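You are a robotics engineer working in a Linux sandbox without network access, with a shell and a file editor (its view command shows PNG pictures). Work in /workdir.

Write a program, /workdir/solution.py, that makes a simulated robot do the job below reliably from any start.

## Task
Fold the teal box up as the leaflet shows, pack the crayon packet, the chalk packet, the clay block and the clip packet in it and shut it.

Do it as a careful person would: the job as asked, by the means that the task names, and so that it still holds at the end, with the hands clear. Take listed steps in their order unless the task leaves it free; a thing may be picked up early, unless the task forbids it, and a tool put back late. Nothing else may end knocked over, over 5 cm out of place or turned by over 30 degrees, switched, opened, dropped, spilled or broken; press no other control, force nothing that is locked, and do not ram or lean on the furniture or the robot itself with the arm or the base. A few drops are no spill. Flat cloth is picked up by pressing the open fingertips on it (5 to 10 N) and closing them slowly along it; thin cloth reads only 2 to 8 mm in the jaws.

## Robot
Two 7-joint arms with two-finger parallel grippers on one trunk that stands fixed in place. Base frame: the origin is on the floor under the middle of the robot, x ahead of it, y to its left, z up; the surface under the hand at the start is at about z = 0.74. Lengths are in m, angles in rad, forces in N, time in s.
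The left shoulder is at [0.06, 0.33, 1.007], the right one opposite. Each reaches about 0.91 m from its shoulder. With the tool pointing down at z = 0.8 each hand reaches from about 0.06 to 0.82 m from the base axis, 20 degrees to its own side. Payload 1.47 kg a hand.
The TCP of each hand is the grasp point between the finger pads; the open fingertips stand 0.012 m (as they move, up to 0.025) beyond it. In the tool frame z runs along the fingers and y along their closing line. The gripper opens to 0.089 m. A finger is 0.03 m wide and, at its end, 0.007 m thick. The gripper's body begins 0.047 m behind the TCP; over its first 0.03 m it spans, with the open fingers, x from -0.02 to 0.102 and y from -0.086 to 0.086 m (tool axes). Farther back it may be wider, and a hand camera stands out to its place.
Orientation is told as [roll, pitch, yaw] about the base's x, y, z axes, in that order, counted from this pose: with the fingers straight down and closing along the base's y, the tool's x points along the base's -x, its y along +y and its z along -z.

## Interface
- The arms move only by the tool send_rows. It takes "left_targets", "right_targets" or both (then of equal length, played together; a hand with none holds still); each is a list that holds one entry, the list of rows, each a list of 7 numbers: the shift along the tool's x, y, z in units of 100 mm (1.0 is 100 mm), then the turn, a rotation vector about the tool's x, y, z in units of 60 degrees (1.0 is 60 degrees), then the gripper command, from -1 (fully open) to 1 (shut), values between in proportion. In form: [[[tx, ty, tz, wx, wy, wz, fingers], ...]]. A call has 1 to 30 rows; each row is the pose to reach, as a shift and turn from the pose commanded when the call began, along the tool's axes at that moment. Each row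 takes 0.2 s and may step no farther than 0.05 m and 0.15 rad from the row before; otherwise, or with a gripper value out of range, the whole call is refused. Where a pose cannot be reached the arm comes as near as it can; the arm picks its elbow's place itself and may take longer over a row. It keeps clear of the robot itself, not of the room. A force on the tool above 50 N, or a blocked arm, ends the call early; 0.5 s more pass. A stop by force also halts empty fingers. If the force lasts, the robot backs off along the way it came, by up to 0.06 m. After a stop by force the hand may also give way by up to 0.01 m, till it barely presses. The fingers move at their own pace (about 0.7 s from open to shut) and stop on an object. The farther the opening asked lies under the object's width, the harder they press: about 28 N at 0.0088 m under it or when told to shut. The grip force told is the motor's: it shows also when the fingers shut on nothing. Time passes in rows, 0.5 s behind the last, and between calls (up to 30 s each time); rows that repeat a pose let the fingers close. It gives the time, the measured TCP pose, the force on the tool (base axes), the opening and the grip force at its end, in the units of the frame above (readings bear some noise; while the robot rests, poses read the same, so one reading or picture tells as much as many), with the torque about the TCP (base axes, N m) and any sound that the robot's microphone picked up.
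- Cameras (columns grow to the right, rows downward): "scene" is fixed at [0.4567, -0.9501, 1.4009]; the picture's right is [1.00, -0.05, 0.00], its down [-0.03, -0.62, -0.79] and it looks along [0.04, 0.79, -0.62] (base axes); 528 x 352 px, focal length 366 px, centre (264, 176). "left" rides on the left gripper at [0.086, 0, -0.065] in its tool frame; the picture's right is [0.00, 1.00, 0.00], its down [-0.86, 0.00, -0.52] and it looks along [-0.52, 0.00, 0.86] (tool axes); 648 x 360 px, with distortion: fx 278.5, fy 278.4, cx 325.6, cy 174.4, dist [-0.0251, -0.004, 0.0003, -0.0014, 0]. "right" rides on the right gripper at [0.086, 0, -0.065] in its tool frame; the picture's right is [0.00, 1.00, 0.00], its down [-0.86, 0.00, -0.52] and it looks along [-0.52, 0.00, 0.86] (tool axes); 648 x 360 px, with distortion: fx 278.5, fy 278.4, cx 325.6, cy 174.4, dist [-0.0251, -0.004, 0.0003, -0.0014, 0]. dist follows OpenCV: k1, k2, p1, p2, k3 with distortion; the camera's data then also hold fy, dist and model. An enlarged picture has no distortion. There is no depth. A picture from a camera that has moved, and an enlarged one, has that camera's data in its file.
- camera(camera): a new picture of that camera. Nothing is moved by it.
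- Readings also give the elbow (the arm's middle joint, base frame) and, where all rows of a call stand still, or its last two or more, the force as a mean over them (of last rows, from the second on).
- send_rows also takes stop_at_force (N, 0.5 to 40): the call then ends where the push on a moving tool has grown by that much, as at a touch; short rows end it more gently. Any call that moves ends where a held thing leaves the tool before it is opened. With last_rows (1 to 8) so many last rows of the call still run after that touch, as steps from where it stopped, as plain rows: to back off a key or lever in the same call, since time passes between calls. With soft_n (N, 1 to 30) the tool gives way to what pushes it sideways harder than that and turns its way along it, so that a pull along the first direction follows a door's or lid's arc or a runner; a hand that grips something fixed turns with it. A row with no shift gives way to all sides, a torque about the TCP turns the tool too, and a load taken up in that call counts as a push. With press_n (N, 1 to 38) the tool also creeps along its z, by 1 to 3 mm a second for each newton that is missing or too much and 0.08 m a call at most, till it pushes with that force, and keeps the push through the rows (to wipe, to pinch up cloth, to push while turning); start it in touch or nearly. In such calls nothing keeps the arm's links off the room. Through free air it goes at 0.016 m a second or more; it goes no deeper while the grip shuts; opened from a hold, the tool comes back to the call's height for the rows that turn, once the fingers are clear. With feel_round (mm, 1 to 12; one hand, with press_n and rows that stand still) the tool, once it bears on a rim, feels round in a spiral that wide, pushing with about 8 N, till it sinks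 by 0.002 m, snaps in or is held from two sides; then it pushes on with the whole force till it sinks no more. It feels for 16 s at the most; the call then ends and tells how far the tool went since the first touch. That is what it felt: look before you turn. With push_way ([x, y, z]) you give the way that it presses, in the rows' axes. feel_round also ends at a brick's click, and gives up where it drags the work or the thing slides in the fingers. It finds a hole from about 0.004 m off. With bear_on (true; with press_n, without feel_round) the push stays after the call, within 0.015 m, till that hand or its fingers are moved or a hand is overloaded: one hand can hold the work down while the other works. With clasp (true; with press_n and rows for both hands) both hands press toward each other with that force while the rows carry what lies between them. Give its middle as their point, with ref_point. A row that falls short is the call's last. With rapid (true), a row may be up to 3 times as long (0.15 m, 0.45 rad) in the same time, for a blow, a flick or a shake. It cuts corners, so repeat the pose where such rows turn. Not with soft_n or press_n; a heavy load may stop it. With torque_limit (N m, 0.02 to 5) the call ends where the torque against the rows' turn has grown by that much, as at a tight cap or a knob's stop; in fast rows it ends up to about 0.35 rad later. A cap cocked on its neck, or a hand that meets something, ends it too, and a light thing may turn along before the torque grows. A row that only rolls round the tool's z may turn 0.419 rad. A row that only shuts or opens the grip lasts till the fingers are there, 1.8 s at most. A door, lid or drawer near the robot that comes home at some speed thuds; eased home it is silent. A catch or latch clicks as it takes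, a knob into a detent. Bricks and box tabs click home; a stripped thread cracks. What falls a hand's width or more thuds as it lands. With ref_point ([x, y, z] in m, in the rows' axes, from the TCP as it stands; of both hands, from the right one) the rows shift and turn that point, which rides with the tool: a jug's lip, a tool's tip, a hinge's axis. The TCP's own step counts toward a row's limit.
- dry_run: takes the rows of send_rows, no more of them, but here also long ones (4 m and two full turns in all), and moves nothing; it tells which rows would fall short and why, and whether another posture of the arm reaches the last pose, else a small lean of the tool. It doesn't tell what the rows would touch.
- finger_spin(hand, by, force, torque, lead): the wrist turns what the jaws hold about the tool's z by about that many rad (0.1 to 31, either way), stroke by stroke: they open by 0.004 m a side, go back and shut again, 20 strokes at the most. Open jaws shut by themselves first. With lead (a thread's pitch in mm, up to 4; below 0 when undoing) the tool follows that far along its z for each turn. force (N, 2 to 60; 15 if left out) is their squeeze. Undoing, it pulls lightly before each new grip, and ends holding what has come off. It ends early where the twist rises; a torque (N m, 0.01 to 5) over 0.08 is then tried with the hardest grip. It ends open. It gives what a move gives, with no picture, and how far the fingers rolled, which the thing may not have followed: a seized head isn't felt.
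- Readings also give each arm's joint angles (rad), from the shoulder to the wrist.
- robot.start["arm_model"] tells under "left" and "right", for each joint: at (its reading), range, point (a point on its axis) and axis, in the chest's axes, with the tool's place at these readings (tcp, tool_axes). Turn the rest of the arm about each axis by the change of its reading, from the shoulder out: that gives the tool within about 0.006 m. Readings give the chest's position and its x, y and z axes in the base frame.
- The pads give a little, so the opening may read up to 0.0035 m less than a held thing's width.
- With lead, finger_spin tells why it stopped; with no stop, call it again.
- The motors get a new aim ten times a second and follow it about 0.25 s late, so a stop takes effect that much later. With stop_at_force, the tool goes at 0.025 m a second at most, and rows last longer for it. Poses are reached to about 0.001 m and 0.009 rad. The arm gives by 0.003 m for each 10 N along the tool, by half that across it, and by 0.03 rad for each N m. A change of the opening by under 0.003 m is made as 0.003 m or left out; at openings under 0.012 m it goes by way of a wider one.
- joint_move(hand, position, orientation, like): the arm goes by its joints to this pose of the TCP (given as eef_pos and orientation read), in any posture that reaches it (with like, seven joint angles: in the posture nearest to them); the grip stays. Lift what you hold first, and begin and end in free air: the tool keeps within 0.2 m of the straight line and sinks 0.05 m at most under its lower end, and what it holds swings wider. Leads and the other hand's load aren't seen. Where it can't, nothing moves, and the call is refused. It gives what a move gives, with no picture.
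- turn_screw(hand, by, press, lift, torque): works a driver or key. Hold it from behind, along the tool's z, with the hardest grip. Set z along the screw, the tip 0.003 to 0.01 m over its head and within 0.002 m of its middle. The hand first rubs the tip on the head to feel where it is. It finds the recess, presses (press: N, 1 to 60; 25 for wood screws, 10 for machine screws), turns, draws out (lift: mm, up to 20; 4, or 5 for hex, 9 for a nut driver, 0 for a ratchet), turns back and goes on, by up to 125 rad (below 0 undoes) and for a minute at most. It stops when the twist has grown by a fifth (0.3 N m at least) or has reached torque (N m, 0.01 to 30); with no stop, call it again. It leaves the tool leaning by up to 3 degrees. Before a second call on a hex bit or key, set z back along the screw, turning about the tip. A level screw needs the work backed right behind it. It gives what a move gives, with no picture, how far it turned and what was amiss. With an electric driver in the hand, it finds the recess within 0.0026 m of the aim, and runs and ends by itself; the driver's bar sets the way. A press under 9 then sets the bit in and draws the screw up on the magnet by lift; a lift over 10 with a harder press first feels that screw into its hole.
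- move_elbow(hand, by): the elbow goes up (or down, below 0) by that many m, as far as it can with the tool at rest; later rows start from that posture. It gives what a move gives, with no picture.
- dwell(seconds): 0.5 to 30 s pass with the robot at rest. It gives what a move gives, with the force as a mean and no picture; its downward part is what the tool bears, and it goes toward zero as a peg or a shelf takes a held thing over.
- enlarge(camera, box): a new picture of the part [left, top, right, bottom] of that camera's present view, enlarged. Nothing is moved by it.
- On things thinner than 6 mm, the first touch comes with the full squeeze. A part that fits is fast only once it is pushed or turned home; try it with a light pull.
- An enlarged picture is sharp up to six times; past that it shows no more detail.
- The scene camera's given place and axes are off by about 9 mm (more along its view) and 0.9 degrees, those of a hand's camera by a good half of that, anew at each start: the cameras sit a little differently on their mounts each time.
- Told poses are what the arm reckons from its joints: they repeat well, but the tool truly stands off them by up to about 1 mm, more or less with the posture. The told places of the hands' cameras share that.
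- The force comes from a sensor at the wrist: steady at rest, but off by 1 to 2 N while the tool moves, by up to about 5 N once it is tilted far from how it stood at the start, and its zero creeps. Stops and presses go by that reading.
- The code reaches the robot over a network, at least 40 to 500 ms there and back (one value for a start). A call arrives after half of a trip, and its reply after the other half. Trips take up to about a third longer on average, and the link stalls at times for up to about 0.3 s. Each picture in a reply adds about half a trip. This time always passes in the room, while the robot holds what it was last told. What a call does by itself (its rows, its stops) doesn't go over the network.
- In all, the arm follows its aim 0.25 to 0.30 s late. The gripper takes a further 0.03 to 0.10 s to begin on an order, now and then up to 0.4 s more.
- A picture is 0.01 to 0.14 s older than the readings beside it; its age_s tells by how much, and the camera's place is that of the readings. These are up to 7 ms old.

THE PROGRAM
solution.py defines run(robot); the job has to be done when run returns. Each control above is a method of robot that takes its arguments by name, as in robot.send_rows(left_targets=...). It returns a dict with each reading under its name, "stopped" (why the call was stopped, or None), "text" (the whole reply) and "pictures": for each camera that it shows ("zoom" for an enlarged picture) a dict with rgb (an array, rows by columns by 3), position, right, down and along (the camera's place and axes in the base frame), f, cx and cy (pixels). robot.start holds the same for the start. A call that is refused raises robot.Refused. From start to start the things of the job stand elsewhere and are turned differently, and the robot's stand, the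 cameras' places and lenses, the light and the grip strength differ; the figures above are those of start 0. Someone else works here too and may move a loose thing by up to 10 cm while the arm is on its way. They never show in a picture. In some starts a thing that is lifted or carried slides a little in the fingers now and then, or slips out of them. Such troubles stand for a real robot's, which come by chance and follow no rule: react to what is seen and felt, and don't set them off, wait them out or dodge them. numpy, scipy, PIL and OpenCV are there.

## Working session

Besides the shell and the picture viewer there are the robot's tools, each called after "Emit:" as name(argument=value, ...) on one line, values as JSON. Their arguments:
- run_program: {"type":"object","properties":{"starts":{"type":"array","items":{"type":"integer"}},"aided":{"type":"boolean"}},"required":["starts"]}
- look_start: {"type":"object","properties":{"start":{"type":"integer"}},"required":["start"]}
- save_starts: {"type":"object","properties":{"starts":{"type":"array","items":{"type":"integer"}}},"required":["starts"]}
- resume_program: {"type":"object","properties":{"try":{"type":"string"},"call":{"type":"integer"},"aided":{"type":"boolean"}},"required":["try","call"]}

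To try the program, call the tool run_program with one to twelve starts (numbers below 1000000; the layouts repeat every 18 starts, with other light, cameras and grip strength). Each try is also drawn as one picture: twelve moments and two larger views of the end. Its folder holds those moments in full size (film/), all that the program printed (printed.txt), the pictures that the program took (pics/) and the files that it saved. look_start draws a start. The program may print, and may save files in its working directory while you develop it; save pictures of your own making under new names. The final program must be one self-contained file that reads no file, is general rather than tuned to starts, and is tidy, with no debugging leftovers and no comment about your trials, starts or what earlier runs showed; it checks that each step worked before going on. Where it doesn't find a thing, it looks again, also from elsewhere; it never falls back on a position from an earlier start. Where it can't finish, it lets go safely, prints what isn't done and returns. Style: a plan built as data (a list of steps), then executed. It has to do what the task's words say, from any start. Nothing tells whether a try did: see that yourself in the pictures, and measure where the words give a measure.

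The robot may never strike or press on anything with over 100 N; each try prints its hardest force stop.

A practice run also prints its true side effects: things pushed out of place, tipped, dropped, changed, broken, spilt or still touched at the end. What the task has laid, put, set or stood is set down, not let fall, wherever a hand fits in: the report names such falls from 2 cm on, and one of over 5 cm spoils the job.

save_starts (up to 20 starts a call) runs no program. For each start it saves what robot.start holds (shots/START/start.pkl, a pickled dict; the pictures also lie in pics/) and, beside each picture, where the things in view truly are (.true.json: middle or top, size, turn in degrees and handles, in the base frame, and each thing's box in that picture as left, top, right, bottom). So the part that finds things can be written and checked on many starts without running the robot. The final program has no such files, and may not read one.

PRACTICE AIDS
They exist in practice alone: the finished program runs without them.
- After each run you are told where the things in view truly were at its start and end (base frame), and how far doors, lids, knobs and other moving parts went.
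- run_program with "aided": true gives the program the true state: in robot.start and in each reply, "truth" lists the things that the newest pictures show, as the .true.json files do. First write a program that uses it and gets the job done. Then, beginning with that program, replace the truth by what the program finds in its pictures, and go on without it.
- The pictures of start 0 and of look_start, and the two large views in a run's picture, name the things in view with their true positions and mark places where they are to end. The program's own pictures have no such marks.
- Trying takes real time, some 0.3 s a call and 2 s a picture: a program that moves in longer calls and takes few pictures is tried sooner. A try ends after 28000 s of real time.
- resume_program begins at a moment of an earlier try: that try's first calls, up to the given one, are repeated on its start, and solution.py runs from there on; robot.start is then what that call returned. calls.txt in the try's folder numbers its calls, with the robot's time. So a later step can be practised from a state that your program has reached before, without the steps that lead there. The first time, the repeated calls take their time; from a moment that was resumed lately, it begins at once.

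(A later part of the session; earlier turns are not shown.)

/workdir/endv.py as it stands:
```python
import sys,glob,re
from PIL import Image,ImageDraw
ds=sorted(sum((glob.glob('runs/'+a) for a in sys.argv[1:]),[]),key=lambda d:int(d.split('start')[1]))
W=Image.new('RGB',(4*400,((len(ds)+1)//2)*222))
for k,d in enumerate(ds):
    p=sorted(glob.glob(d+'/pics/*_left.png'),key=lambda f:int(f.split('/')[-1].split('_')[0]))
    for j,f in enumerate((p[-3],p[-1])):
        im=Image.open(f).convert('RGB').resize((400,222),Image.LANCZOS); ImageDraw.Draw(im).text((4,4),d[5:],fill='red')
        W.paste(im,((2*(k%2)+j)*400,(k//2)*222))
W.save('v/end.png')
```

View /workdir/v/end.png

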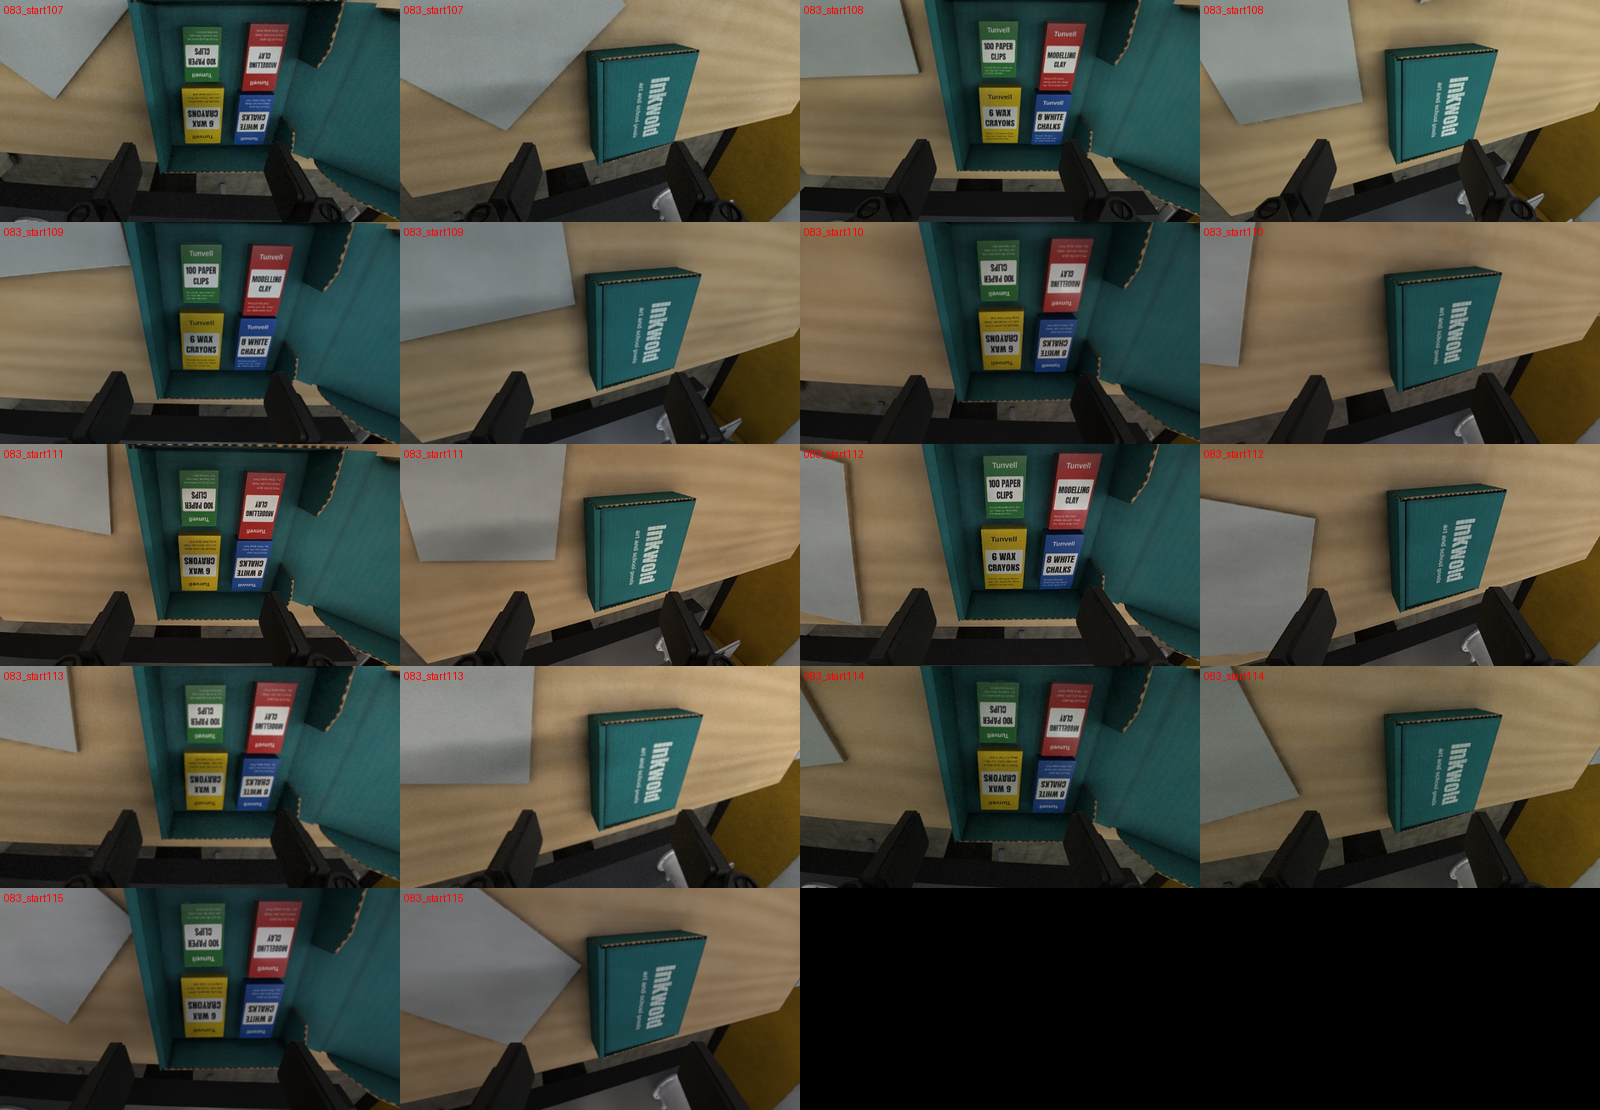

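Emit:
run_program(starts=[170,117,118,119,120,121,122,123,124])

```text
start 170: the program ran to its end; ended at 899 s after 451 calls; force stops 0; side effects: none; picture: runs/084_start170/film.png
truly, at the start (base frame, m): teal box middle [0.392, -0.173, 0.741], turned -172.0 degrees; crayon packet middle [0.466, 0.224, 0.757], turned 129.0 degrees; teal box inside top [0.392, -0.175, 0.743], turned -172.0 degrees; chalk packet middle [0.41, 0.294, 0.759], turned 129.0 degrees; clay block middle [0.365, 0.143, 0.758], turned 129.0 degrees; clip packet middle [0.308, 0.213, 0.758], turned 129.0 degrees; order board middle [0.387, 0.219, 0.744], turned 129.0 degrees; teal box front wall middle [0.376, -0.061, 0.741], turned to -0.0 degrees (shut 90.0, open 0.0); teal box wall top middle [0.372, -0.031, 0.741], turned to -0.0 degrees (shut 90.0, open 0.0); teal box inner wall middle [0.368, -0.002, 0.741], turned to -0.0 degrees (shut 90.0, open 0.0); teal box left front ear middle [0.503, -0.044, 0.741], turned to -0.0 degrees (shut 90.0, open 0.0); teal box right front ear middle [0.25, -0.079, 0.741], turned to -0.0 degrees (shut 90.0, open 0.0); teal box left side middle [0.519, -0.155, 0.741], turned to 0.0 degrees (shut 90.0, open 0.0); teal box right side middle [0.265, -0.191, 0.741], turned to 0.0 degrees (shut 90.0, open 0.0); teal box back wall middle [0.408, -0.285, 0.741], turned to -0.0 degrees (shut 90.0, open 0.0); teal box left back ear middle [0.534, -0.267, 0.741], turned to 0.0 degrees (shut 90.0, open 0.0)
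truly, at the end (base frame, m): teal box middle [0.385, -0.163, 0.741], turned -168.0 degrees; teal box wall top middle [0.367, -0.082, 0.795], turned to 86.8 degrees (shut 90.0, open 0.0); teal box front wall middle [0.367, -0.079, 0.768], turned to 89.5 degrees (shut 90.0, open 0.0); teal box inner wall middle [0.368, -0.086, 0.769], turned to 92.4 degrees (shut 90.0, open 0.0); teal box lid flap middle [0.369, -0.09, 0.767], turned to 85.5 degrees (shut 90.0, open 0.0); teal box lid middle [0.387, -0.17, 0.792], turned to 94.2 degrees (shut 90.0, open 0.0); teal box left lid wing middle [0.479, -0.147, 0.771], turned to 93.8 degrees (shut 90.0, open 0.0); teal box left side middle [0.484, -0.142, 0.768], turned to 89.6 degrees (shut 90.0, open 0.0); teal box right lid wing middle [0.292, -0.188, 0.771], turned to 92.1 degrees (shut 90.0, open 0.0); teal box right side middle [0.286, -0.185, 0.768], turned to 90.0 degrees (shut 90.0, open 0.0); teal box back wall middle [0.404, -0.249, 0.768], turned to 87.7 degrees (shut 90.0, open 0.0); order board middle [0.387, 0.219, 0.744], turned 129.0 degrees; box leaflet middle [0.671, -0.289, 0.873], turned -89.0 degrees; practice cloth middle [0.56, -0.738, 0.755], its own corners [[0.473, -0.671, 0.76], [0.452, -0.806, 0.742], [0.638, -0.794, 0.752], [0.658, -0.691, 0.741]], 31% lying open
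truly, parts that move: teal box front wall turns from 90 (shut) to 0 (open) degrees: -0 at the start, -0.3 to 90.5 on the way, 89.5 at the end; teal box wall top turns from 90 (shut) to 0 (open) degrees: -0 at the start, -0.2 to 97.8 on the way, 86.8 at the end; teal box inner wall turns from 90 (shut) to 0 (open) degrees: -0 at the start, -5.7 to 109.7 on the way, 92.4 at the end; teal box left front ear turns from 90 (shut) to 0 (open) degrees: -0 at the start, -27.9 to 148.5 on the way, 89.6 at the end; teal box right front ear turns from 90 (shut) to 0 (open) degrees: -0 at the start, -36.3 to 148.2 on the way, 89.6 at the end; teal box left side turns from 90 (shut) to 0 (open) degrees: 0 at the start, 0 to 146.3 on the way, 89.6 at the end; teal box right side turns from 90 (shut) to 0 (open) degrees: 0 at the start, 0 to 148.8 on the way, 90 at the end; teal box back wall turns from 90 (shut) to 0 (open) degrees: -0 at the start, -0.6 to 90.5 on the way, 87.7 at the end
Could not pack the chalk packet: a finger landed on something
Could not pack the chalk packet: the packet is not in the fingers
The box is folded, packed and shut.

start 117: the program ran to its end; ended at 819 s after 423 calls; force stops 0; side effects: none; picture: runs/084_start117/film.png
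truly, at the start (base frame, m): teal box middle [0.515, -0.069, 0.741], turned 178.0 degrees; crayon packet middle [0.727, 0.291, 0.757], turned 118.0 degrees; teal box inside top [0.515, -0.071, 0.743], turned 178.0 degrees; chalk packet middle [0.686, 0.371, 0.759], turned 118.0 degrees; clay block middle [0.612, 0.231, 0.758], turned 118.0 degrees; clip packet middle [0.571, 0.311, 0.758], turned 118.0 degrees; teal box right side middle [0.387, -0.066, 0.741], turned to 0.0 degrees (shut 90.0, open 0.0); teal box right back ear middle [0.384, -0.178, 0.741], turned to 0.0 degrees (shut 90.0, open 0.0); teal box back wall middle [0.512, -0.183, 0.741], turned to -0.0 degrees (shut 90.0, open 0.0); teal box right front ear middle [0.39, 0.047, 0.741], turned to -0.0 degrees (shut 90.0, open 0.0); teal box front wall middle [0.518, 0.044, 0.741], turned to -0.0 degrees (shut 90.0, open 0.0); teal box right lid wing middle [0.391, -0.291, 0.741], turned to 0.0 degrees (shut 90.0, open 0.0); teal box lid middle [0.509, -0.29, 0.741], turned to 0.0 degrees (shut 90.0, open 0.0); teal box wall top middle [0.519, 0.074, 0.741], turned to -0.0 degrees (shut 90.0, open 0.0); teal box left side middle [0.643, -0.073, 0.741], turned to 0.0 degrees (shut 90.0, open 0.0); teal box left back ear middle [0.64, -0.185, 0.741], turned to 0.0 degrees (shut 90.0, open 0.0)
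truly, at the end (base frame, m): teal box wall top middle [0.495, -0.01, 0.795], turned to 85.2 degrees (shut 90.0, open 0.0); teal box front wall middle [0.495, -0.007, 0.768], turned to 89.5 degrees (shut 90.0, open 0.0); teal box inner wall middle [0.495, -0.014, 0.769], turned to 94.0 degrees (shut 90.0, open 0.0); teal box lid flap middle [0.496, -0.018, 0.766], turned to 85.2 degrees (shut 90.0, open 0.0); teal box lid middle [0.502, -0.1, 0.791], turned to 94.5 degrees (shut 90.0, open 0.0); teal box left side middle [0.603, -0.085, 0.768], turned to 89.7 degrees (shut 90.0, open 0.0); teal box left lid wing middle [0.598, -0.09, 0.77], turned to 92.3 degrees (shut 90.0, open 0.0); teal box right lid wing middle [0.405, -0.106, 0.77], turned to 90.1 degrees (shut 90.0, open 0.0); teal box right side middle [0.4, -0.102, 0.768], turned to 89.7 degrees (shut 90.0, open 0.0); teal box back wall middle [0.509, -0.18, 0.768], turned to 87.8 degrees (shut 90.0, open 0.0); order board middle [0.649, 0.301, 0.744], turned 118.0 degrees; box leaflet middle [0.867, -0.205, 0.873], turned -98.0 degrees
truly, parts that move: teal box right side turns from 90 (shut) to 0 (open) degrees: 0 at the start, 0 to 145 on the way, 89.7 at the end; teal box right back ear turns from 90 (shut) to 0 (open) degrees: 0 at the start, -24.3 to 150.5 on the way, 89.7 at the end; teal box back wall turns from 90 (shut) to 0 (open) degrees: -0 at the start, -0.7 to 90.5 on the way, 87.8 at the end; teal box right front ear turns from 90 (shut) to 0 (open) degrees: -0 at the start, -24.3 to 148.9 on the way, 89.6 at the end; teal box front wall turns from 90 (shut) to 0 (open) degrees: -0 at the start, -0.1 to 90.5 on the way, 89.5 at the end; teal box right lid wing turns from 90 (shut) to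 0 (open) degrees: 0 at the start, 0 to 154.5 on the way, 90.1 at the end; teal box lid turns from 90 (shut) to 0 (open) degrees: 0 at the start, -1.1 to 94.5 on the way, 94.5 at the end; teal box wall top turns from 90 (shut) to 0 (open) degrees: -0 at the start, -0.3 to 97.8 on the way, 85.2 at the end
Could not pack the clay block: the packet is not in the fingers
Could not pack the clay block: a finger landed on something
The box is folded, packed and shut.

start 118: the program ran to its end; ended at 877 s after 373 calls; force stops 0; side effects: none; picture: runs/084_start118/film.png
truly, at the start (base frame, m): teal box middle [0.45, -0.154, 0.741], turned -161.0 degrees; crayon packet middle [0.69, 0.14, 0.757], turned 66.0 degrees; teal box inside top [0.45, -0.155, 0.743], turned -161.0 degrees; chalk packet middle [0.726, 0.223, 0.759], turned 66.0 degrees; clay block middle [0.57, 0.192, 0.758], turned 66.0 degrees; clip packet middle [0.607, 0.275, 0.758], turned 66.0 degrees; teal box front wall middle [0.413, -0.046, 0.741], turned to -0.0 degrees (shut 90.0, open 0.0); teal box wall top middle [0.404, -0.018, 0.741], turned to -0.0 degrees (shut 90.0, open 0.0); teal box left side middle [0.571, -0.113, 0.741], turned to 0.0 degrees (shut 90.0, open 0.0); teal box inner wall middle [0.394, 0.01, 0.741], turned to -0.0 degrees (shut 90.0, open 0.0); teal box left front ear middle [0.535, -0.006, 0.741], turned to -0.0 degrees (shut 90.0, open 0.0); teal box right side middle [0.328, -0.195, 0.741], turned to 0.0 degrees (shut 90.0, open 0.0); teal box right front ear middle [0.292, -0.088, 0.741], turned to -0.0 degrees (shut 90.0, open 0.0); teal box back wall middle [0.486, -0.261, 0.741], turned to -0.0 degrees (shut 90.0, open 0.0);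 teal box left back ear middle [0.607, -0.219, 0.741], turned to 0.0 degrees (shut 90.0, open 0.0); teal box right back ear middle [0.364, -0.301, 0.741], turned to 0.0 degrees (shut 90.0, open 0.0)
truly, at the end (base frame, m): teal box wall top middle [0.446, -0.031, 0.795], turned to 86.7 degrees (shut 90.0, open 0.0); teal box front wall middle [0.445, -0.028, 0.768], turned to 89.5 degrees (shut 90.0, open 0.0); teal box inner wall middle [0.446, -0.035, 0.769], turned to 92.6 degrees (shut 90.0, open 0.0); teal box lid flap middle [0.447, -0.039, 0.766], turned to 85.4 degrees (shut 90.0, open 0.0); teal box lid middle [0.462, -0.12, 0.791], turned to 94.4 degrees (shut 90.0, open 0.0); teal box left side middle [0.561, -0.095, 0.768], turned to 89.6 degrees (shut 90.0, open 0.0); teal box left lid wing middle [0.556, -0.1, 0.77], turned to 92.6 degrees (shut 90.0, open 0.0); teal box right side middle [0.361, -0.132, 0.768], turned to 89.7 degrees (shut 90.0, open 0.0); teal box back wall middle [0.477, -0.199, 0.768], turned to 87.9 degrees (shut 90.0, open 0.0); order board middle [0.648, 0.207, 0.744], turned 66.0 degrees; box leaflet middle [0.823, -0.235, 0.873], turned -73.0 degrees
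truly, parts that move: teal box front wall turns from 90 (shut) to 0 (open) degrees: -0 at the start, -0.5 to 90.5 on the way, 89.5 at the end; teal box wall top turns from 90 (shut) to 0 (open) degrees: -0 at the start, -0.2 to 97.7 on the way, 86.7 at the end; teal box left side turns from 90 (shut) to 0 (open) degrees: 0 at the start, 0 to 146.7 on the way, 89.6 at the end; teal box inner wall turns from 90 (shut) to 0 (open) degrees: -0 at the start, -2.6 to 109.3 on the way, 92.6 at the end; teal box left front ear turns from 90 (shut) to 0 (open) degrees: -0 at the start, -27.9 to 148.7 on the way, 89.6 at the end; teal box right side turns from 90 (shut) to 0 (open) degrees: 0 at the start, 0 to 145.9 on the way, 89.7 at the end; teal box right front ear turns from 90 (shut) to 0 (open) degrees: -0 at the start, -26.8 to 149.3 on the way, 89.6 at the end; teal box back wall turns from 90 (shut) to 0 (open) degrees: -0 at the start, -0.8 to 90.5 on the way, 87.9 at the end
The box is folded, packed and shut.

start 119: the program ran to its end; ended at 815 s after 418 calls; force stops 0; side effects: none; picture: runs/084_start119/film.png
truly, at the start (base frame, m): teal box middle [0.49, -0.276, 0.741], turned 180.0 degrees; crayon packet middle [0.437, 0.079, 0.757], turned -88.0 degrees; teal box inside top [0.49, -0.277, 0.743], turned 180.0 degrees; chalk packet middle [0.441, -0.011, 0.759], turned -88.0 degrees; clay block middle [0.567, 0.083, 0.758], turned -88.0 degrees; clip packet middle [0.571, -0.007, 0.758], turned -88.0 degrees; box leaflet middle [0.741, -0.37, 0.873], turned -93.0 degrees; order board middle [0.504, 0.036, 0.744], turned -88.0 degrees; teal box left side middle [0.618, -0.277, 0.741], turned to 0.0 degrees (shut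 90.0, open 0.0); teal box left back ear middle [0.617, -0.389, 0.741], turned to 0.0 degrees (shut 90.0, open 0.0); teal box back wall middle [0.489, -0.389, 0.741], turned to -0.0 degrees (shut 90.0, open 0.0); teal box left front ear middle [0.618, -0.164, 0.741], turned to -0.0 degrees (shut 90.0, open 0.0); teal box front wall middle [0.49, -0.162, 0.741], turned to -0.0 degrees (shut 90.0, open 0.0); teal box left lid wing middle [0.606, -0.501, 0.741], turned to 0.0 degrees (shut 90.0, open 0.0); teal box lid middle [0.488, -0.497, 0.741], turned to 0.0 degrees (shut 90.0, open 0.0); teal box right side middle [0.361, -0.275, 0.741], turned to 0.0 degrees (shut 90.0, open 0.0)
truly, at the end (base frame, m): teal box wall top middle [0.41, -0.078, 0.795], turned to 86.0 degrees (shut 90.0, open 0.0); teal box front wall middle [0.41, -0.074, 0.768], turned to 89.5 degrees (shut 90.0, open 0.0); teal box inner wall middle [0.411, -0.081, 0.769], turned to 93.2 degrees (shut 90.0, open 0.0); teal box lid flap middle [0.411, -0.086, 0.766], turned to 85.2 degrees (shut 90.0, open 0.0); order board middle [0.504, 0.036, 0.744], turned -88.0 degrees; teal box lid middle [0.422, -0.167, 0.791], turned to 94.5 degrees (shut 90.0, open 0.0); teal box left side middle [0.522, -0.146, 0.768], turned to 89.7 degrees (shut 90.0, open 0.0); teal box left lid wing middle [0.517, -0.152, 0.77], turned to 92.1 degrees (shut 90.0, open 0.0); teal box right side middle [0.321, -0.174, 0.768], turned to 89.9 degrees (shut 90.0, open 0.0); teal box back wall middle [0.434, -0.247, 0.768], turned to 87.8 degrees (shut 90.0, open 0.0); box leaflet middle [0.741, -0.37, 0.873], turned -93.0 degrees
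truly, parts that move: teal box left side turns from 90 (shut) to 0 (open) degrees: 0 at the start, 0 to 146.2 on the way, 89.7 at the end; teal box left back ear turns from 90 (shut) to 0 (open) degrees: 0 at the start, -27.6 to 149.9 on the way, 89.7 at the end; teal box back wall turns from 90 (shut) to 0 (open) degrees: -0 at the start, -0.4 to 90.5 on the way, 87.8 at the end; teal box left front ear turns from 90 (shut) to 0 (open) degrees: -0 at the start, -27.7 to 149.4 on the way, 89.6 at the end; teal box front wall turns from 90 (shut) to 0 (open) degrees: -0 at the start, -0.3 to 90.5 on the way, 89.5 at the end; teal box left lid wing turns from 90 (shut) to 0 (open) degrees: 0 at the start, 0 to 157.9 on the way, 92.1 at the end; teal box lid turns from 90 (shut) to 0 (open) degrees: 0 at the start, -1 to 94.5 on the way, 94.5 at the end; teal box right side turns from 90 (shut) to 0 (open) degrees: 0 at the start, 0 to 153.8 on the way, 89.9 at the end
Could not pack the chalk packet: the packet is not in the fingers
The box is folded, packed and shut.

start 120: the program ran to its end; ended at 818 s after 388 calls; force stops 0; side effects: none; picture: runs/084_start120/film.png
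truly, at the start (base frame, m): teal box middle [0.533, -0.158, 0.741], turned 177.0 degrees; crayon packet middle [0.473, 0.252, 0.757], turned -117.0 degrees; teal box inside top [0.533, -0.16, 0.743], turned 177.0 degrees; chalk packet middle [0.433, 0.172, 0.759], turned -117.0 degrees; clay block middle [0.589, 0.194, 0.758], turned -117.0 degrees; clip packet middle [0.549, 0.114, 0.758], turned -117.0 degrees; order board middle [0.511, 0.183, 0.744], turned -117.0 degrees; teal box right side middle [0.405, -0.151, 0.741], turned to 0.0 degrees (shut 90.0, open 0.0); teal box right front ear middle [0.411, -0.039, 0.741], turned to -0.0 degrees (shut 90.0, open 0.0); teal box front wall middle [0.539, -0.045, 0.741], turned to -0.0 degrees (shut 90.0, open 0.0); teal box wall top middle [0.541, -0.015, 0.741], turned to -0.0 degrees (shut 90.0, open 0.0); teal box right back ear middle [0.399, -0.264, 0.741], turned to 0.0 degrees (shut 90.0, open 0.0); teal box inner wall middle [0.542, 0.014, 0.741], turned to -0.0 degrees (shut 90.0, open 0.0); teal box back wall middle [0.527, -0.271, 0.741], turned to -0.0 degrees (shut 90.0, open 0.0); teal box left side middle [0.661, -0.165, 0.741], turned to 0.0 degrees (shut 90.0, open 0.0); teal box left front ear middle [0.667, -0.053, 0.741], turned to -0.0 degrees (shut 90.0, open 0.0)
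truly, at the end (base frame, m): teal box wall top middle [0.493, -0.01, 0.795], turned to 86.2 degrees (shut 90.0, open 0.0); teal box front wall middle [0.493, -0.007, 0.768], turned to 89.5 degrees (shut 90.0, open 0.0); teal box inner wall middle [0.493, -0.014, 0.769], turned to 93.0 degrees (shut 90.0, open 0.0); teal box lid flap middle [0.493, -0.018, 0.766], turned to 85.8 degrees (shut 90.0, open 0.0); teal box lid middle [0.5, -0.1, 0.791], turned to 94.1 degrees (shut 90.0, open 0.0); teal box left side middle [0.601, -0.085, 0.768], turned to 89.6 degrees (shut 90.0, open 0.0); teal box left lid wing middle [0.596, -0.09, 0.77], turned to 91.7 degrees (shut 90.0, open 0.0); order board middle [0.511, 0.183, 0.744], turned -117.0 degrees; teal box right side middle [0.398, -0.101, 0.768], turned to 89.7 degrees (shut 90.0, open 0.0); teal box back wall middle [0.506, -0.181, 0.768], turned to 88.2 degrees (shut 90.0, open 0.0); box leaflet middle [0.842, -0.149, 0.873], turned -97.0 degrees
truly, parts that move: teal box right side turns from 90 (shut) to 0 (open) degrees: 0 at the start, 0 to 149.8 on the way, 89.7 at the end; teal box right front ear turns from 90 (shut) to 0 (open) degrees: -0 at the start, -40.6 to 148.2 on the way, 89.6 at the end; teal box front wall turns from 90 (shut) to 0 (open) degrees: -0 at the start, -0.6 to 90.5 on the way, 89.5 at the end; teal box wall top turns from 90 (shut) to 0 (open) degrees: -0 at the start, -0.3 to 97.8 on the way, 86.2 at the end; teal box right back ear turns from 90 (shut) to 0 (open) degrees: 0 at the start, -40.5 to 150.2 on the way, 89.5 at the end; teal box inner wall turns from 90 (shut) to 0 (open) degrees: -0 at the start, -2.7 to 109.4 on the way, 93 at the end; teal box back wall turns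 from 90 (shut) to 0 (open) degrees: -0 at the start, -0.9 to 90.5 on the way, 88.2 at the end; teal box left side turns from 90 (shut) to 0 (open) degrees: 0 at the start, 0 to 146.2 on the way, 89.6 at the end
The box is folded, packed and shut.

start 121: the program ran to its end; ended at 884 s after 411 calls; force stops 0; side effects: none; picture: runs/084_start121/film.png
truly, at the start (base frame, m): teal box middle [0.571, -0.254, 0.741], turned -169.0 degrees; crayon packet middle [0.702, 0.025, 0.757], turned 91.0 degrees; teal box inside top [0.571, -0.256, 0.743], turned -169.0 degrees; chalk packet middle [0.701, 0.115, 0.759], turned 91.0 degrees; clay block middle [0.572, 0.024, 0.758], turned 91.0 degrees; clip packet middle [0.571, 0.114, 0.758], turned 91.0 degrees; teal box right side middle [0.445, -0.279, 0.741], turned to 0.0 degrees (shut 90.0, open 0.0); teal box right back ear middle [0.467, -0.389, 0.741], turned to 0.0 degrees (shut 90.0, open 0.0); teal box back wall middle [0.593, -0.365, 0.741], turned to -0.0 degrees (shut 90.0, open 0.0); teal box right front ear middle [0.424, -0.169, 0.741], turned to -0.0 degrees (shut 90.0, open 0.0); teal box front wall middle [0.549, -0.143, 0.741], turned to -0.0 degrees (shut 90.0, open 0.0); teal box wall top middle [0.543, -0.114, 0.741], turned to -0.0 degrees (shut 90.0, open 0.0); teal box right lid wing middle [0.499, -0.497, 0.741], turned to 0.0 degrees (shut 90.0, open 0.0); teal box left side middle [0.697, -0.229, 0.741], turned to 0.0 degrees (shut 90.0, open 0.0); teal box lid middle [0.614, -0.471, 0.741], turned to 0.0 degrees (shut 90.0, open 0.0); teal box inner wall middle [0.538, -0.085, 0.741], turned to -0.0 degrees (shut 90.0, open 0.0)
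truly, at the end (base frame, m): teal box middle [0.477, -0.13, 0.741], turned -179.0 degrees; teal box wall top middle [0.476, -0.047, 0.795], turned to 85.0 degrees (shut 90.0, open 0.0); teal box front wall middle [0.476, -0.043, 0.768], turned to 89.5 degrees (shut 90.0, open 0.0); teal box inner wall middle [0.476, -0.051, 0.769], turned to 94.2 degrees (shut 90.0, open 0.0); teal box lid flap middle [0.476, -0.055, 0.766], turned to 85.2 degrees (shut 90.0, open 0.0); teal box lid middle [0.478, -0.137, 0.791], turned to 94.5 degrees (shut 90.0, open 0.0); teal box left side middle [0.579, -0.129, 0.768], turned to 89.7 degrees (shut 90.0, open 0.0); teal box left lid wing middle [0.573, -0.133, 0.77], turned to 93.4 degrees (shut 90.0, open 0.0); order board middle [0.636, 0.069, 0.744], turned 91.0 degrees; teal box right side middle [0.376, -0.132, 0.768], turned to 89.9 degrees (shut 90.0, open 0.0); teal box back wall middle [0.479, -0.218, 0.768], turned to 87.8 degrees (shut 90.0, open 0.0); box leaflet middle [0.859, -0.26, 0.873], turned -81.0 degrees
truly, parts that move: teal box right side turns from 90 (shut) to 0 (open) degrees: 0 at the start, 0 to 153.9 on the way, 89.9 at the end; teal box right back ear turns from 90 (shut) to 0 (open) degrees: 0 at the start, -55.5 to 150 on the way, 89.5 at the end; teal box back wall turns from 90 (shut) to 0 (open) degrees: -0 at the start, -0.6 to 90.5 on the way, 87.8 at the end; teal box right front ear turns from 90 (shut) to 0 (open) degrees: -0 at the start, -55.5 to 148.6 on the way, 89.6 at the end; teal box front wall turns from 90 (shut) to 0 (open) degrees: -0 at the start, -0.6 to 90.5 on the way, 89.5 at the end; teal box wall top turns from 90 (shut) to 0 (open) degrees: -0 at the start, -0.3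 to 97.5 on the way, 85 at the end; teal box right lid wing turns from 90 (shut) to 0 (open) degrees: 0 at the start, 0 to 155.1 on the way, 90.8 at the end; teal box left side turns from 90 (shut) to 0 (open) degrees: 0 at the start, 0 to 146.8 on the way, 89.7 at the end
Could not pack the chalk packet: a finger landed on something
The box is folded, packed and shut.

start 122: the program ran to its end; ended at 859 s after 405 calls; force stops 0; side effects: none; picture: runs/084_start122/film.png
truly, at the start (base frame, m): teal box middle [0.499, -0.067, 0.741], turned 160.0 degrees; crayon packet middle [0.492, 0.221, 0.757], turned -8.0 degrees; teal box inside top [0.499, -0.069, 0.743], turned 160.0 degrees; chalk packet middle [0.581, 0.208, 0.759], turned -8.0 degrees; clay block middle [0.511, 0.35, 0.758], turned -8.0 degrees; clip packet middle [0.6, 0.337, 0.758], turned -8.0 degrees; teal box back wall middle [0.461, -0.174, 0.741], turned to -0.0 degrees (shut 90.0, open 0.0); teal box right side middle [0.379, -0.023, 0.741], turned to 0.0 degrees (shut 90.0, open 0.0); teal box front wall middle [0.538, 0.039, 0.741], turned to -0.0 degrees (shut 90.0, open 0.0); teal box left side middle [0.62, -0.111, 0.741], turned to 0.0 degrees (shut 90.0, open 0.0); teal box wall top middle [0.548, 0.067, 0.741], turned to -0.0 degrees (shut 90.0, open 0.0); teal box right back ear middle [0.34, -0.129, 0.741], turned to 0.0 degrees (shut 90.0, open 0.0); teal box left back ear middle [0.581, -0.217, 0.741], turned to 0.0 degrees (shut 90.0, open 0.0); teal box right front ear middle [0.418, 0.082, 0.741], turned to -0.0 degrees (shut 90.0, open 0.0); teal box left front ear middle [0.658, -0.005, 0.741], turned to -0.0 degrees (shut 90.0, open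 0.0); teal box inner wall middle [0.558, 0.095, 0.741], turned to -0.0 degrees (shut 90.0, open 0.0)
truly, at the end (base frame, m): teal box wall top middle [0.487, -0.019, 0.795], turned to 86.6 degrees (shut 90.0, open 0.0); teal box front wall middle [0.487, -0.015, 0.768], turned to 89.5 degrees (shut 90.0, open 0.0); teal box inner wall middle [0.487, -0.023, 0.769], turned to 92.6 degrees (shut 90.0, open 0.0); teal box lid flap middle [0.487, -0.027, 0.766], turned to 85.2 degrees (shut 90.0, open 0.0); teal box lid middle [0.489, -0.109, 0.791], turned to 94.6 degrees (shut 90.0, open 0.0); teal box left side middle [0.59, -0.1, 0.768], turned to 89.7 degrees (shut 90.0, open 0.0); teal box left lid wing middle [0.585, -0.105, 0.77], turned to 90.9 degrees (shut 90.0, open 0.0); teal box right side middle [0.387, -0.104, 0.768], turned to 89.9 degrees (shut 90.0, open 0.0); teal box back wall middle [0.491, -0.19, 0.768], turned to 87.7 degrees (shut 90.0, open 0.0); order board middle [0.546, 0.279, 0.744], turned -8.0 degrees; box leaflet middle [0.798, -0.173, 0.873], turned -92.0 degrees; practice cloth middle [0.66, -0.688, 0.755], its own corners [[0.573, -0.621, 0.76], [0.553, -0.755, 0.742], [0.738, -0.744, 0.752], [0.758, -0.641, 0.741]], 31% lying open
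truly, parts that move: teal box back wall turns from 90 (shut) to 0 (open) degrees: -0 at the start, -0.6 to 90.5 on the way, 87.7 at the end; teal box right side turns from 90 (shut) to 0 (open) degrees: 0 at the start, 0 to 156.3 on the way, 89.9 at the end; teal box front wall turns from 90 (shut) to 0 (open) degrees: -0 at the start, -0.9 to 90.5 on the way, 89.5 at the end; teal box left side turns from 90 (shut) to 0 (open) degrees: 0 at the start, 0 to 144.8 on the way, 89.7 at the end; teal box wall top turns from 90 (shut) to 0 (open) degrees: -0 at the start, -0.2 to 97.8 on the way, 86.6 at the end; teal box right back ear turns from 90 (shut) to 0 (open) degrees: 0 at the start, -63.5 to 149.8 on the way, 89.5 at the end; teal box left back ear turns from 90 (shut) to 0 (open) degrees: 0 at the start, -23.5 to 150.9 on the way, 89.6 at the end; teal box right front ear turns from 90 (shut) to 0 (open) degrees: -0 at the start, -63.5 to 148.9 on the way, 89.6 at the end
Could not pack the clip packet: the packet is not in the fingers
The box is folded, packed and shut.

start 123: the program ran to its end; ended at 773 s after 367 calls; force stops 0; side effects: none; picture: runs/084_start123/film.png
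truly, at the start (base frame, m): teal box middle [0.421, -0.174, 0.741], turned 176.0 degrees; crayon packet middle [0.499, 0.286, 0.757], turned -88.0 degrees; teal box inside top [0.421, -0.176, 0.743], turned 176.0 degrees; chalk packet middle [0.502, 0.196, 0.759], turned -88.0 degrees; clay block middle [0.629, 0.29, 0.758], turned -88.0 degrees; clip packet middle [0.632, 0.2, 0.758], turned -88.0 degrees; order board middle [0.565, 0.243, 0.744], turned -88.0 degrees; teal box right side middle [0.293, -0.165, 0.741], turned to 0.0 degrees (shut 90.0, open 0.0); teal box front wall middle [0.429, -0.061, 0.741], turned to -0.0 degrees (shut 90.0, open 0.0); teal box right front ear middle [0.301, -0.053, 0.741], turned to -0.0 degrees (shut 90.0, open 0.0); teal box wall top middle [0.431, -0.031, 0.741], turned to -0.0 degrees (shut 90.0, open 0.0); teal box inner wall middle [0.433, -0.002, 0.741], turned to -0.0 degrees (shut 90.0, open 0.0); teal box back wall middle [0.413, -0.287, 0.741], turned to -0.0 degrees (shut 90.0, open 0.0); teal box right back ear middle [0.285, -0.277, 0.741], turned to 0.0 degrees (shut 90.0, open 0.0); teal box left side middle [0.549, -0.183, 0.741], turned to 0.0 degrees (shut 90.0, open 0.0); teal box left front ear middle [0.556, -0.07, 0.741], turned to -0.0 degrees (shut 90.0, open 0.0)
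truly, at the end (base frame, m): teal box wall top middle [0.458, -0.028, 0.795], turned to 84.8 degrees (shut 90.0, open 0.0); teal box front wall middle [0.458, -0.024, 0.768], turned to 89.5 degrees (shut 90.0, open 0.0); teal box inner wall middle [0.459, -0.032, 0.769], turned to 94.3 degrees (shut 90.0, open 0.0); teal box lid flap middle [0.459, -0.036, 0.766], turned to 85.8 degrees (shut 90.0, open 0.0); teal box lid middle [0.466, -0.118, 0.792], turned to 94.1 degrees (shut 90.0, open 0.0); teal box left lid wing middle [0.562, -0.107, 0.771], turned to 92.8 degrees (shut 90.0, open 0.0); teal box left side middle [0.567, -0.102, 0.768], turned to 89.6 degrees (shut 90.0, open 0.0); teal box right lid wing middle [0.369, -0.124, 0.771], turned to 89.3 degrees (shut 90.0, open 0.0); teal box right side middle [0.365, -0.12, 0.768], turned to 89.9 degrees (shut 90.0, open 0.0); teal box back wall middle [0.473, -0.198, 0.768], turned to 88.0 degrees (shut 90.0, open 0.0); order board middle [0.565, 0.243, 0.744], turned -88.0 degrees; box leaflet middle [0.767, -0.214, 0.873], turned -107.0 degrees
truly, parts that move: teal box right side turns from 90 (shut) to 0 (open) degrees: 0 at the start, 0 to 155.3 on the way, 89.9 at the end; teal box front wall turns from 90 (shut) to 0 (open) degrees: -0 at the start, -0.1 to 90.5 on the way, 89.5 at the end; teal box right front ear turns from 90 (shut) to 0 (open) degrees: -0 at the start, -60.5 to 149 on the way, 89.6 at the end; teal box wall top turns from 90 (shut) to 0 (open) degrees: -0 at the start, -0.3 to 97.7 on the way, 84.8 at the end; teal box inner wall turns from 90 (shut) to 0 (open) degrees: -0 at the start, -3.1 to 109.3 on the way, 94.3 at the end; teal box back wall turns from 90 (shut) to 0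 (open) degrees: -0 at the start, -0.6 to 90.5 on the way, 88 at the end; teal box right back ear turns from 90 (shut) to 0 (open) degrees: 0 at the start, -60.4 to 150 on the way, 89.5 at the end; teal box left side turns from 90 (shut) to 0 (open) degrees: 0 at the start, 0 to 146.7 on the way, 89.6 at the end
The box is folded, packed and shut.

start 124: the program ran to its end; ended at 922 s after 393 calls; force stops 2, the hardest at 50 N; side effects: none; picture: runs/084_start124/film.png
truly, at the start (base frame, m): teal box middle [0.508, -0.237, 0.741], turned 149.0 degrees; crayon packet middle [0.68, 0.138, 0.757], turned 95.0 degrees; teal box inside top [0.507, -0.239, 0.743], turned 149.0 degrees; chalk packet middle [0.672, 0.228, 0.759], turned 95.0 degrees; clay block middle [0.551, 0.127, 0.758], turned 95.0 degrees; clip packet middle [0.543, 0.216, 0.758], turned 95.0 degrees; order board middle [0.612, 0.177, 0.744], turned 95.0 degrees; teal box right side middle [0.398, -0.172, 0.741], turned to 0.0 degrees (shut 90.0, open 0.0); teal box right front ear middle [0.455, -0.075, 0.741], turned to -0.0 degrees (shut 90.0, open 0.0); teal box right back ear middle [0.34, -0.269, 0.741], turned to 0.0 degrees (shut 90.0, open 0.0); teal box front wall middle [0.566, -0.14, 0.741], turned to -0.0 degrees (shut 90.0, open 0.0); teal box back wall middle [0.45, -0.335, 0.741], turned to -0.0 degrees (shut 90.0, open 0.0); teal box wall top middle [0.581, -0.114, 0.741], turned to -0.0 degrees (shut 90.0, open 0.0); teal box inner wall middle [0.596, -0.089, 0.741], turned to -0.0 degrees (shut 90.0, open 0.0); teal box left side middle [0.618, -0.303, 0.741], turned to 0.0 degrees (shut 90.0, open 0.0); teal box right lid wing middle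 [0.292, -0.37, 0.741], turned to 0.0 degrees (shut 90.0, open 0.0)
truly, at the end (base frame, m): teal box middle [0.491, -0.105, 0.741], turned -179.0 degrees; teal box wall top middle [0.489, -0.021, 0.795], turned to 85.7 degrees (shut 90.0, open 0.0); teal box front wall middle [0.489, -0.018, 0.768], turned to 89.5 degrees (shut 90.0, open 0.0); teal box inner wall middle [0.489, -0.025, 0.769], turned to 93.5 degrees (shut 90.0, open 0.0); teal box lid flap middle [0.489, -0.03, 0.767], turned to 85.6 degrees (shut 90.0, open 0.0); teal box lid middle [0.491, -0.112, 0.792], turned to 94.2 degrees (shut 90.0, open 0.0); teal box left lid wing middle [0.587, -0.107, 0.771], turned to 92.8 degrees (shut 90.0, open 0.0); teal box left side middle [0.592, -0.102, 0.768], turned to 89.6 degrees (shut 90.0, open 0.0); order board middle [0.612, 0.177, 0.744], turned 95.0 degrees; teal box right side middle [0.389, -0.107, 0.768], turned to 89.6 degrees (shut 90.0, open 0.0); teal box back wall middle [0.493, -0.193, 0.768], turned to 87.7 degrees (shut 90.0, open 0.0); box leaflet middle [0.819, -0.183, 0.873], turned -93.0 degrees
truly, parts that move: teal box right side turns from 90 (shut) to 0 (open) degrees: 0 at the start, 0 to 146.7 on the way, 89.6 at the end; teal box right front ear turns from 90 (shut) to 0 (open) degrees: -0 at the start, -27.9 to 149.5 on the way, 89.6 at the end; teal box right back ear turns from 90 (shut) to 0 (open) degrees: 0 at the start, -27.9 to 150.8 on the way, 89.5 at the end; teal box front wall turns from 90 (shut) to 0 (open) degrees: -0 at the start, -0.3 to 90.5 on the way, 89.5 at the end; teal box back wall turns from 90 (shut) to 0 (open) degrees: -0 at the start, -0.9 to 90.5 on the way, 87.7 at the end; teal box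 wall top turns from 90 (shut) to 0 (open) degrees: -0 at the start, -0.3 to 97.8 on the way, 85.7 at the end; teal box inner wall turns from 90 (shut) to 0 (open) degrees: -0 at the start, -3.9 to 109.2 on the way, 93.5 at the end; teal box left side turns from 90 (shut) to 0 (open) degrees: 0 at the start, 0 to 146.8 on the way, 89.6 at the end
The box is folded, packed and shut.
```

```bash
cd /workdir && cmp solution.py final_083.py && echo same && python3 endv.py '084_*'; grep -iE "stop|limit" runs/084_start124/calls.txt | head; sed -n 1,3p runs/084_start124/calls.txt
```

```text
same
1 5.4 s send_rows
2 7.0 s send_rows
3 7.4 s camera
```

View /workdir/v/end.png

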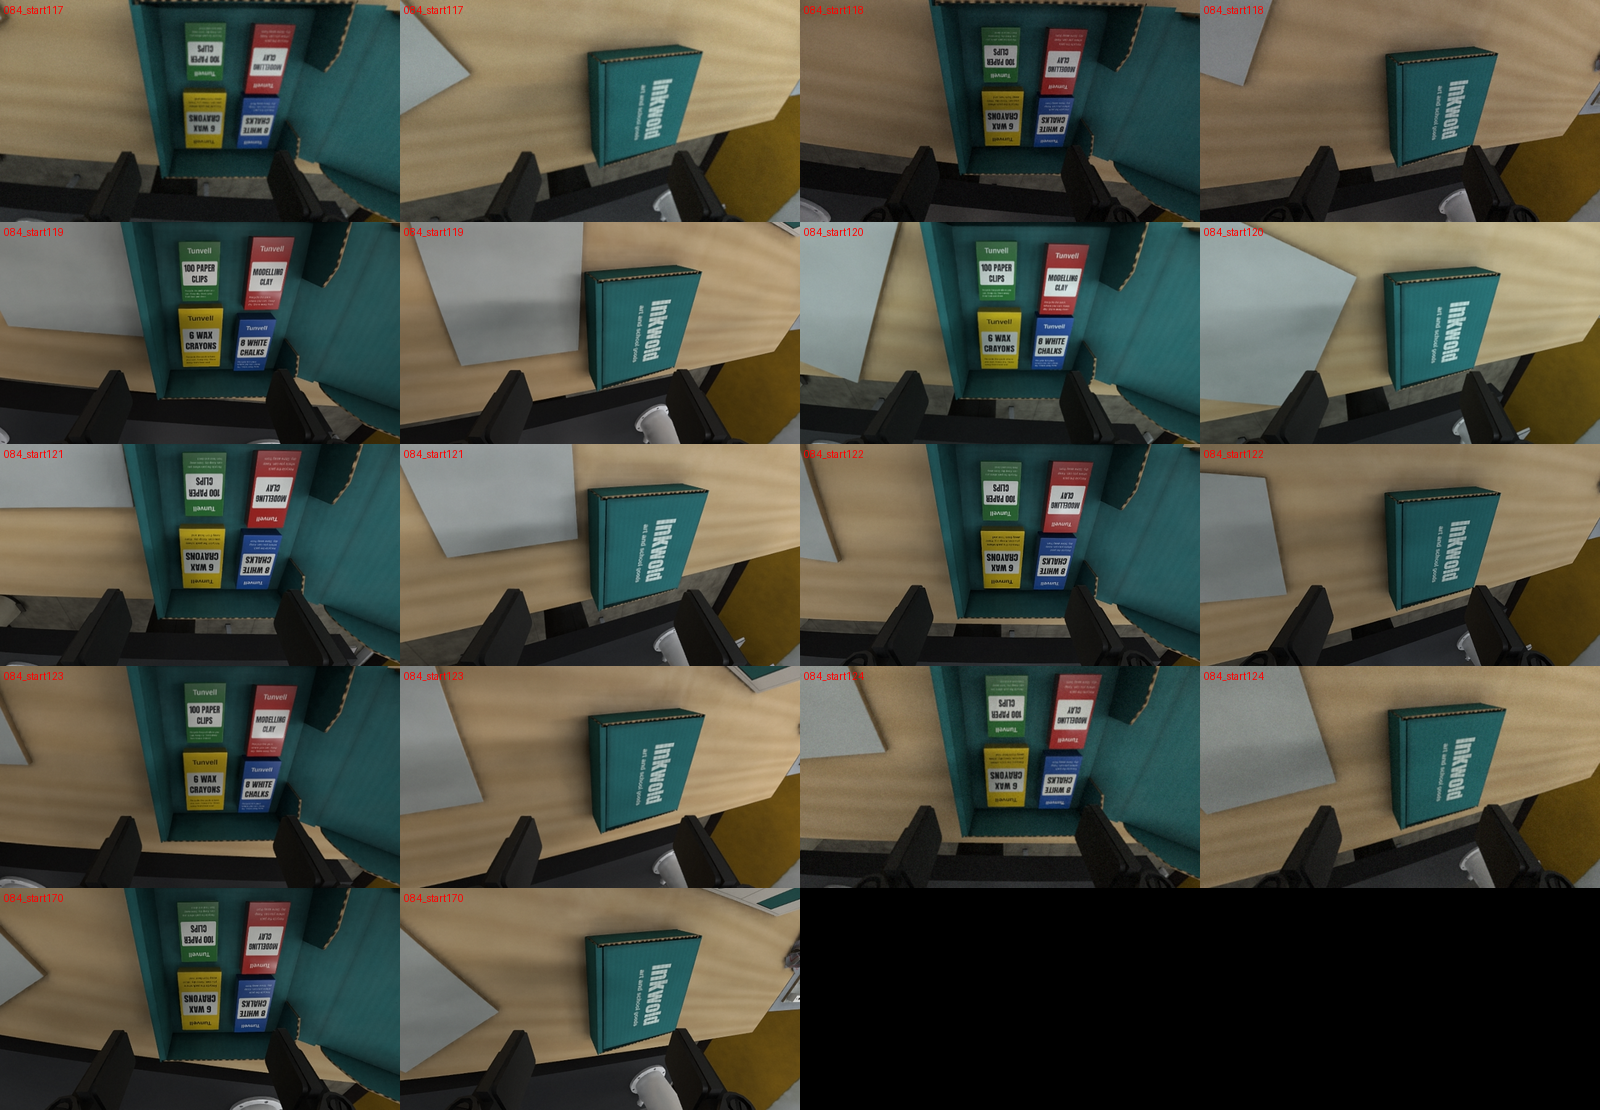

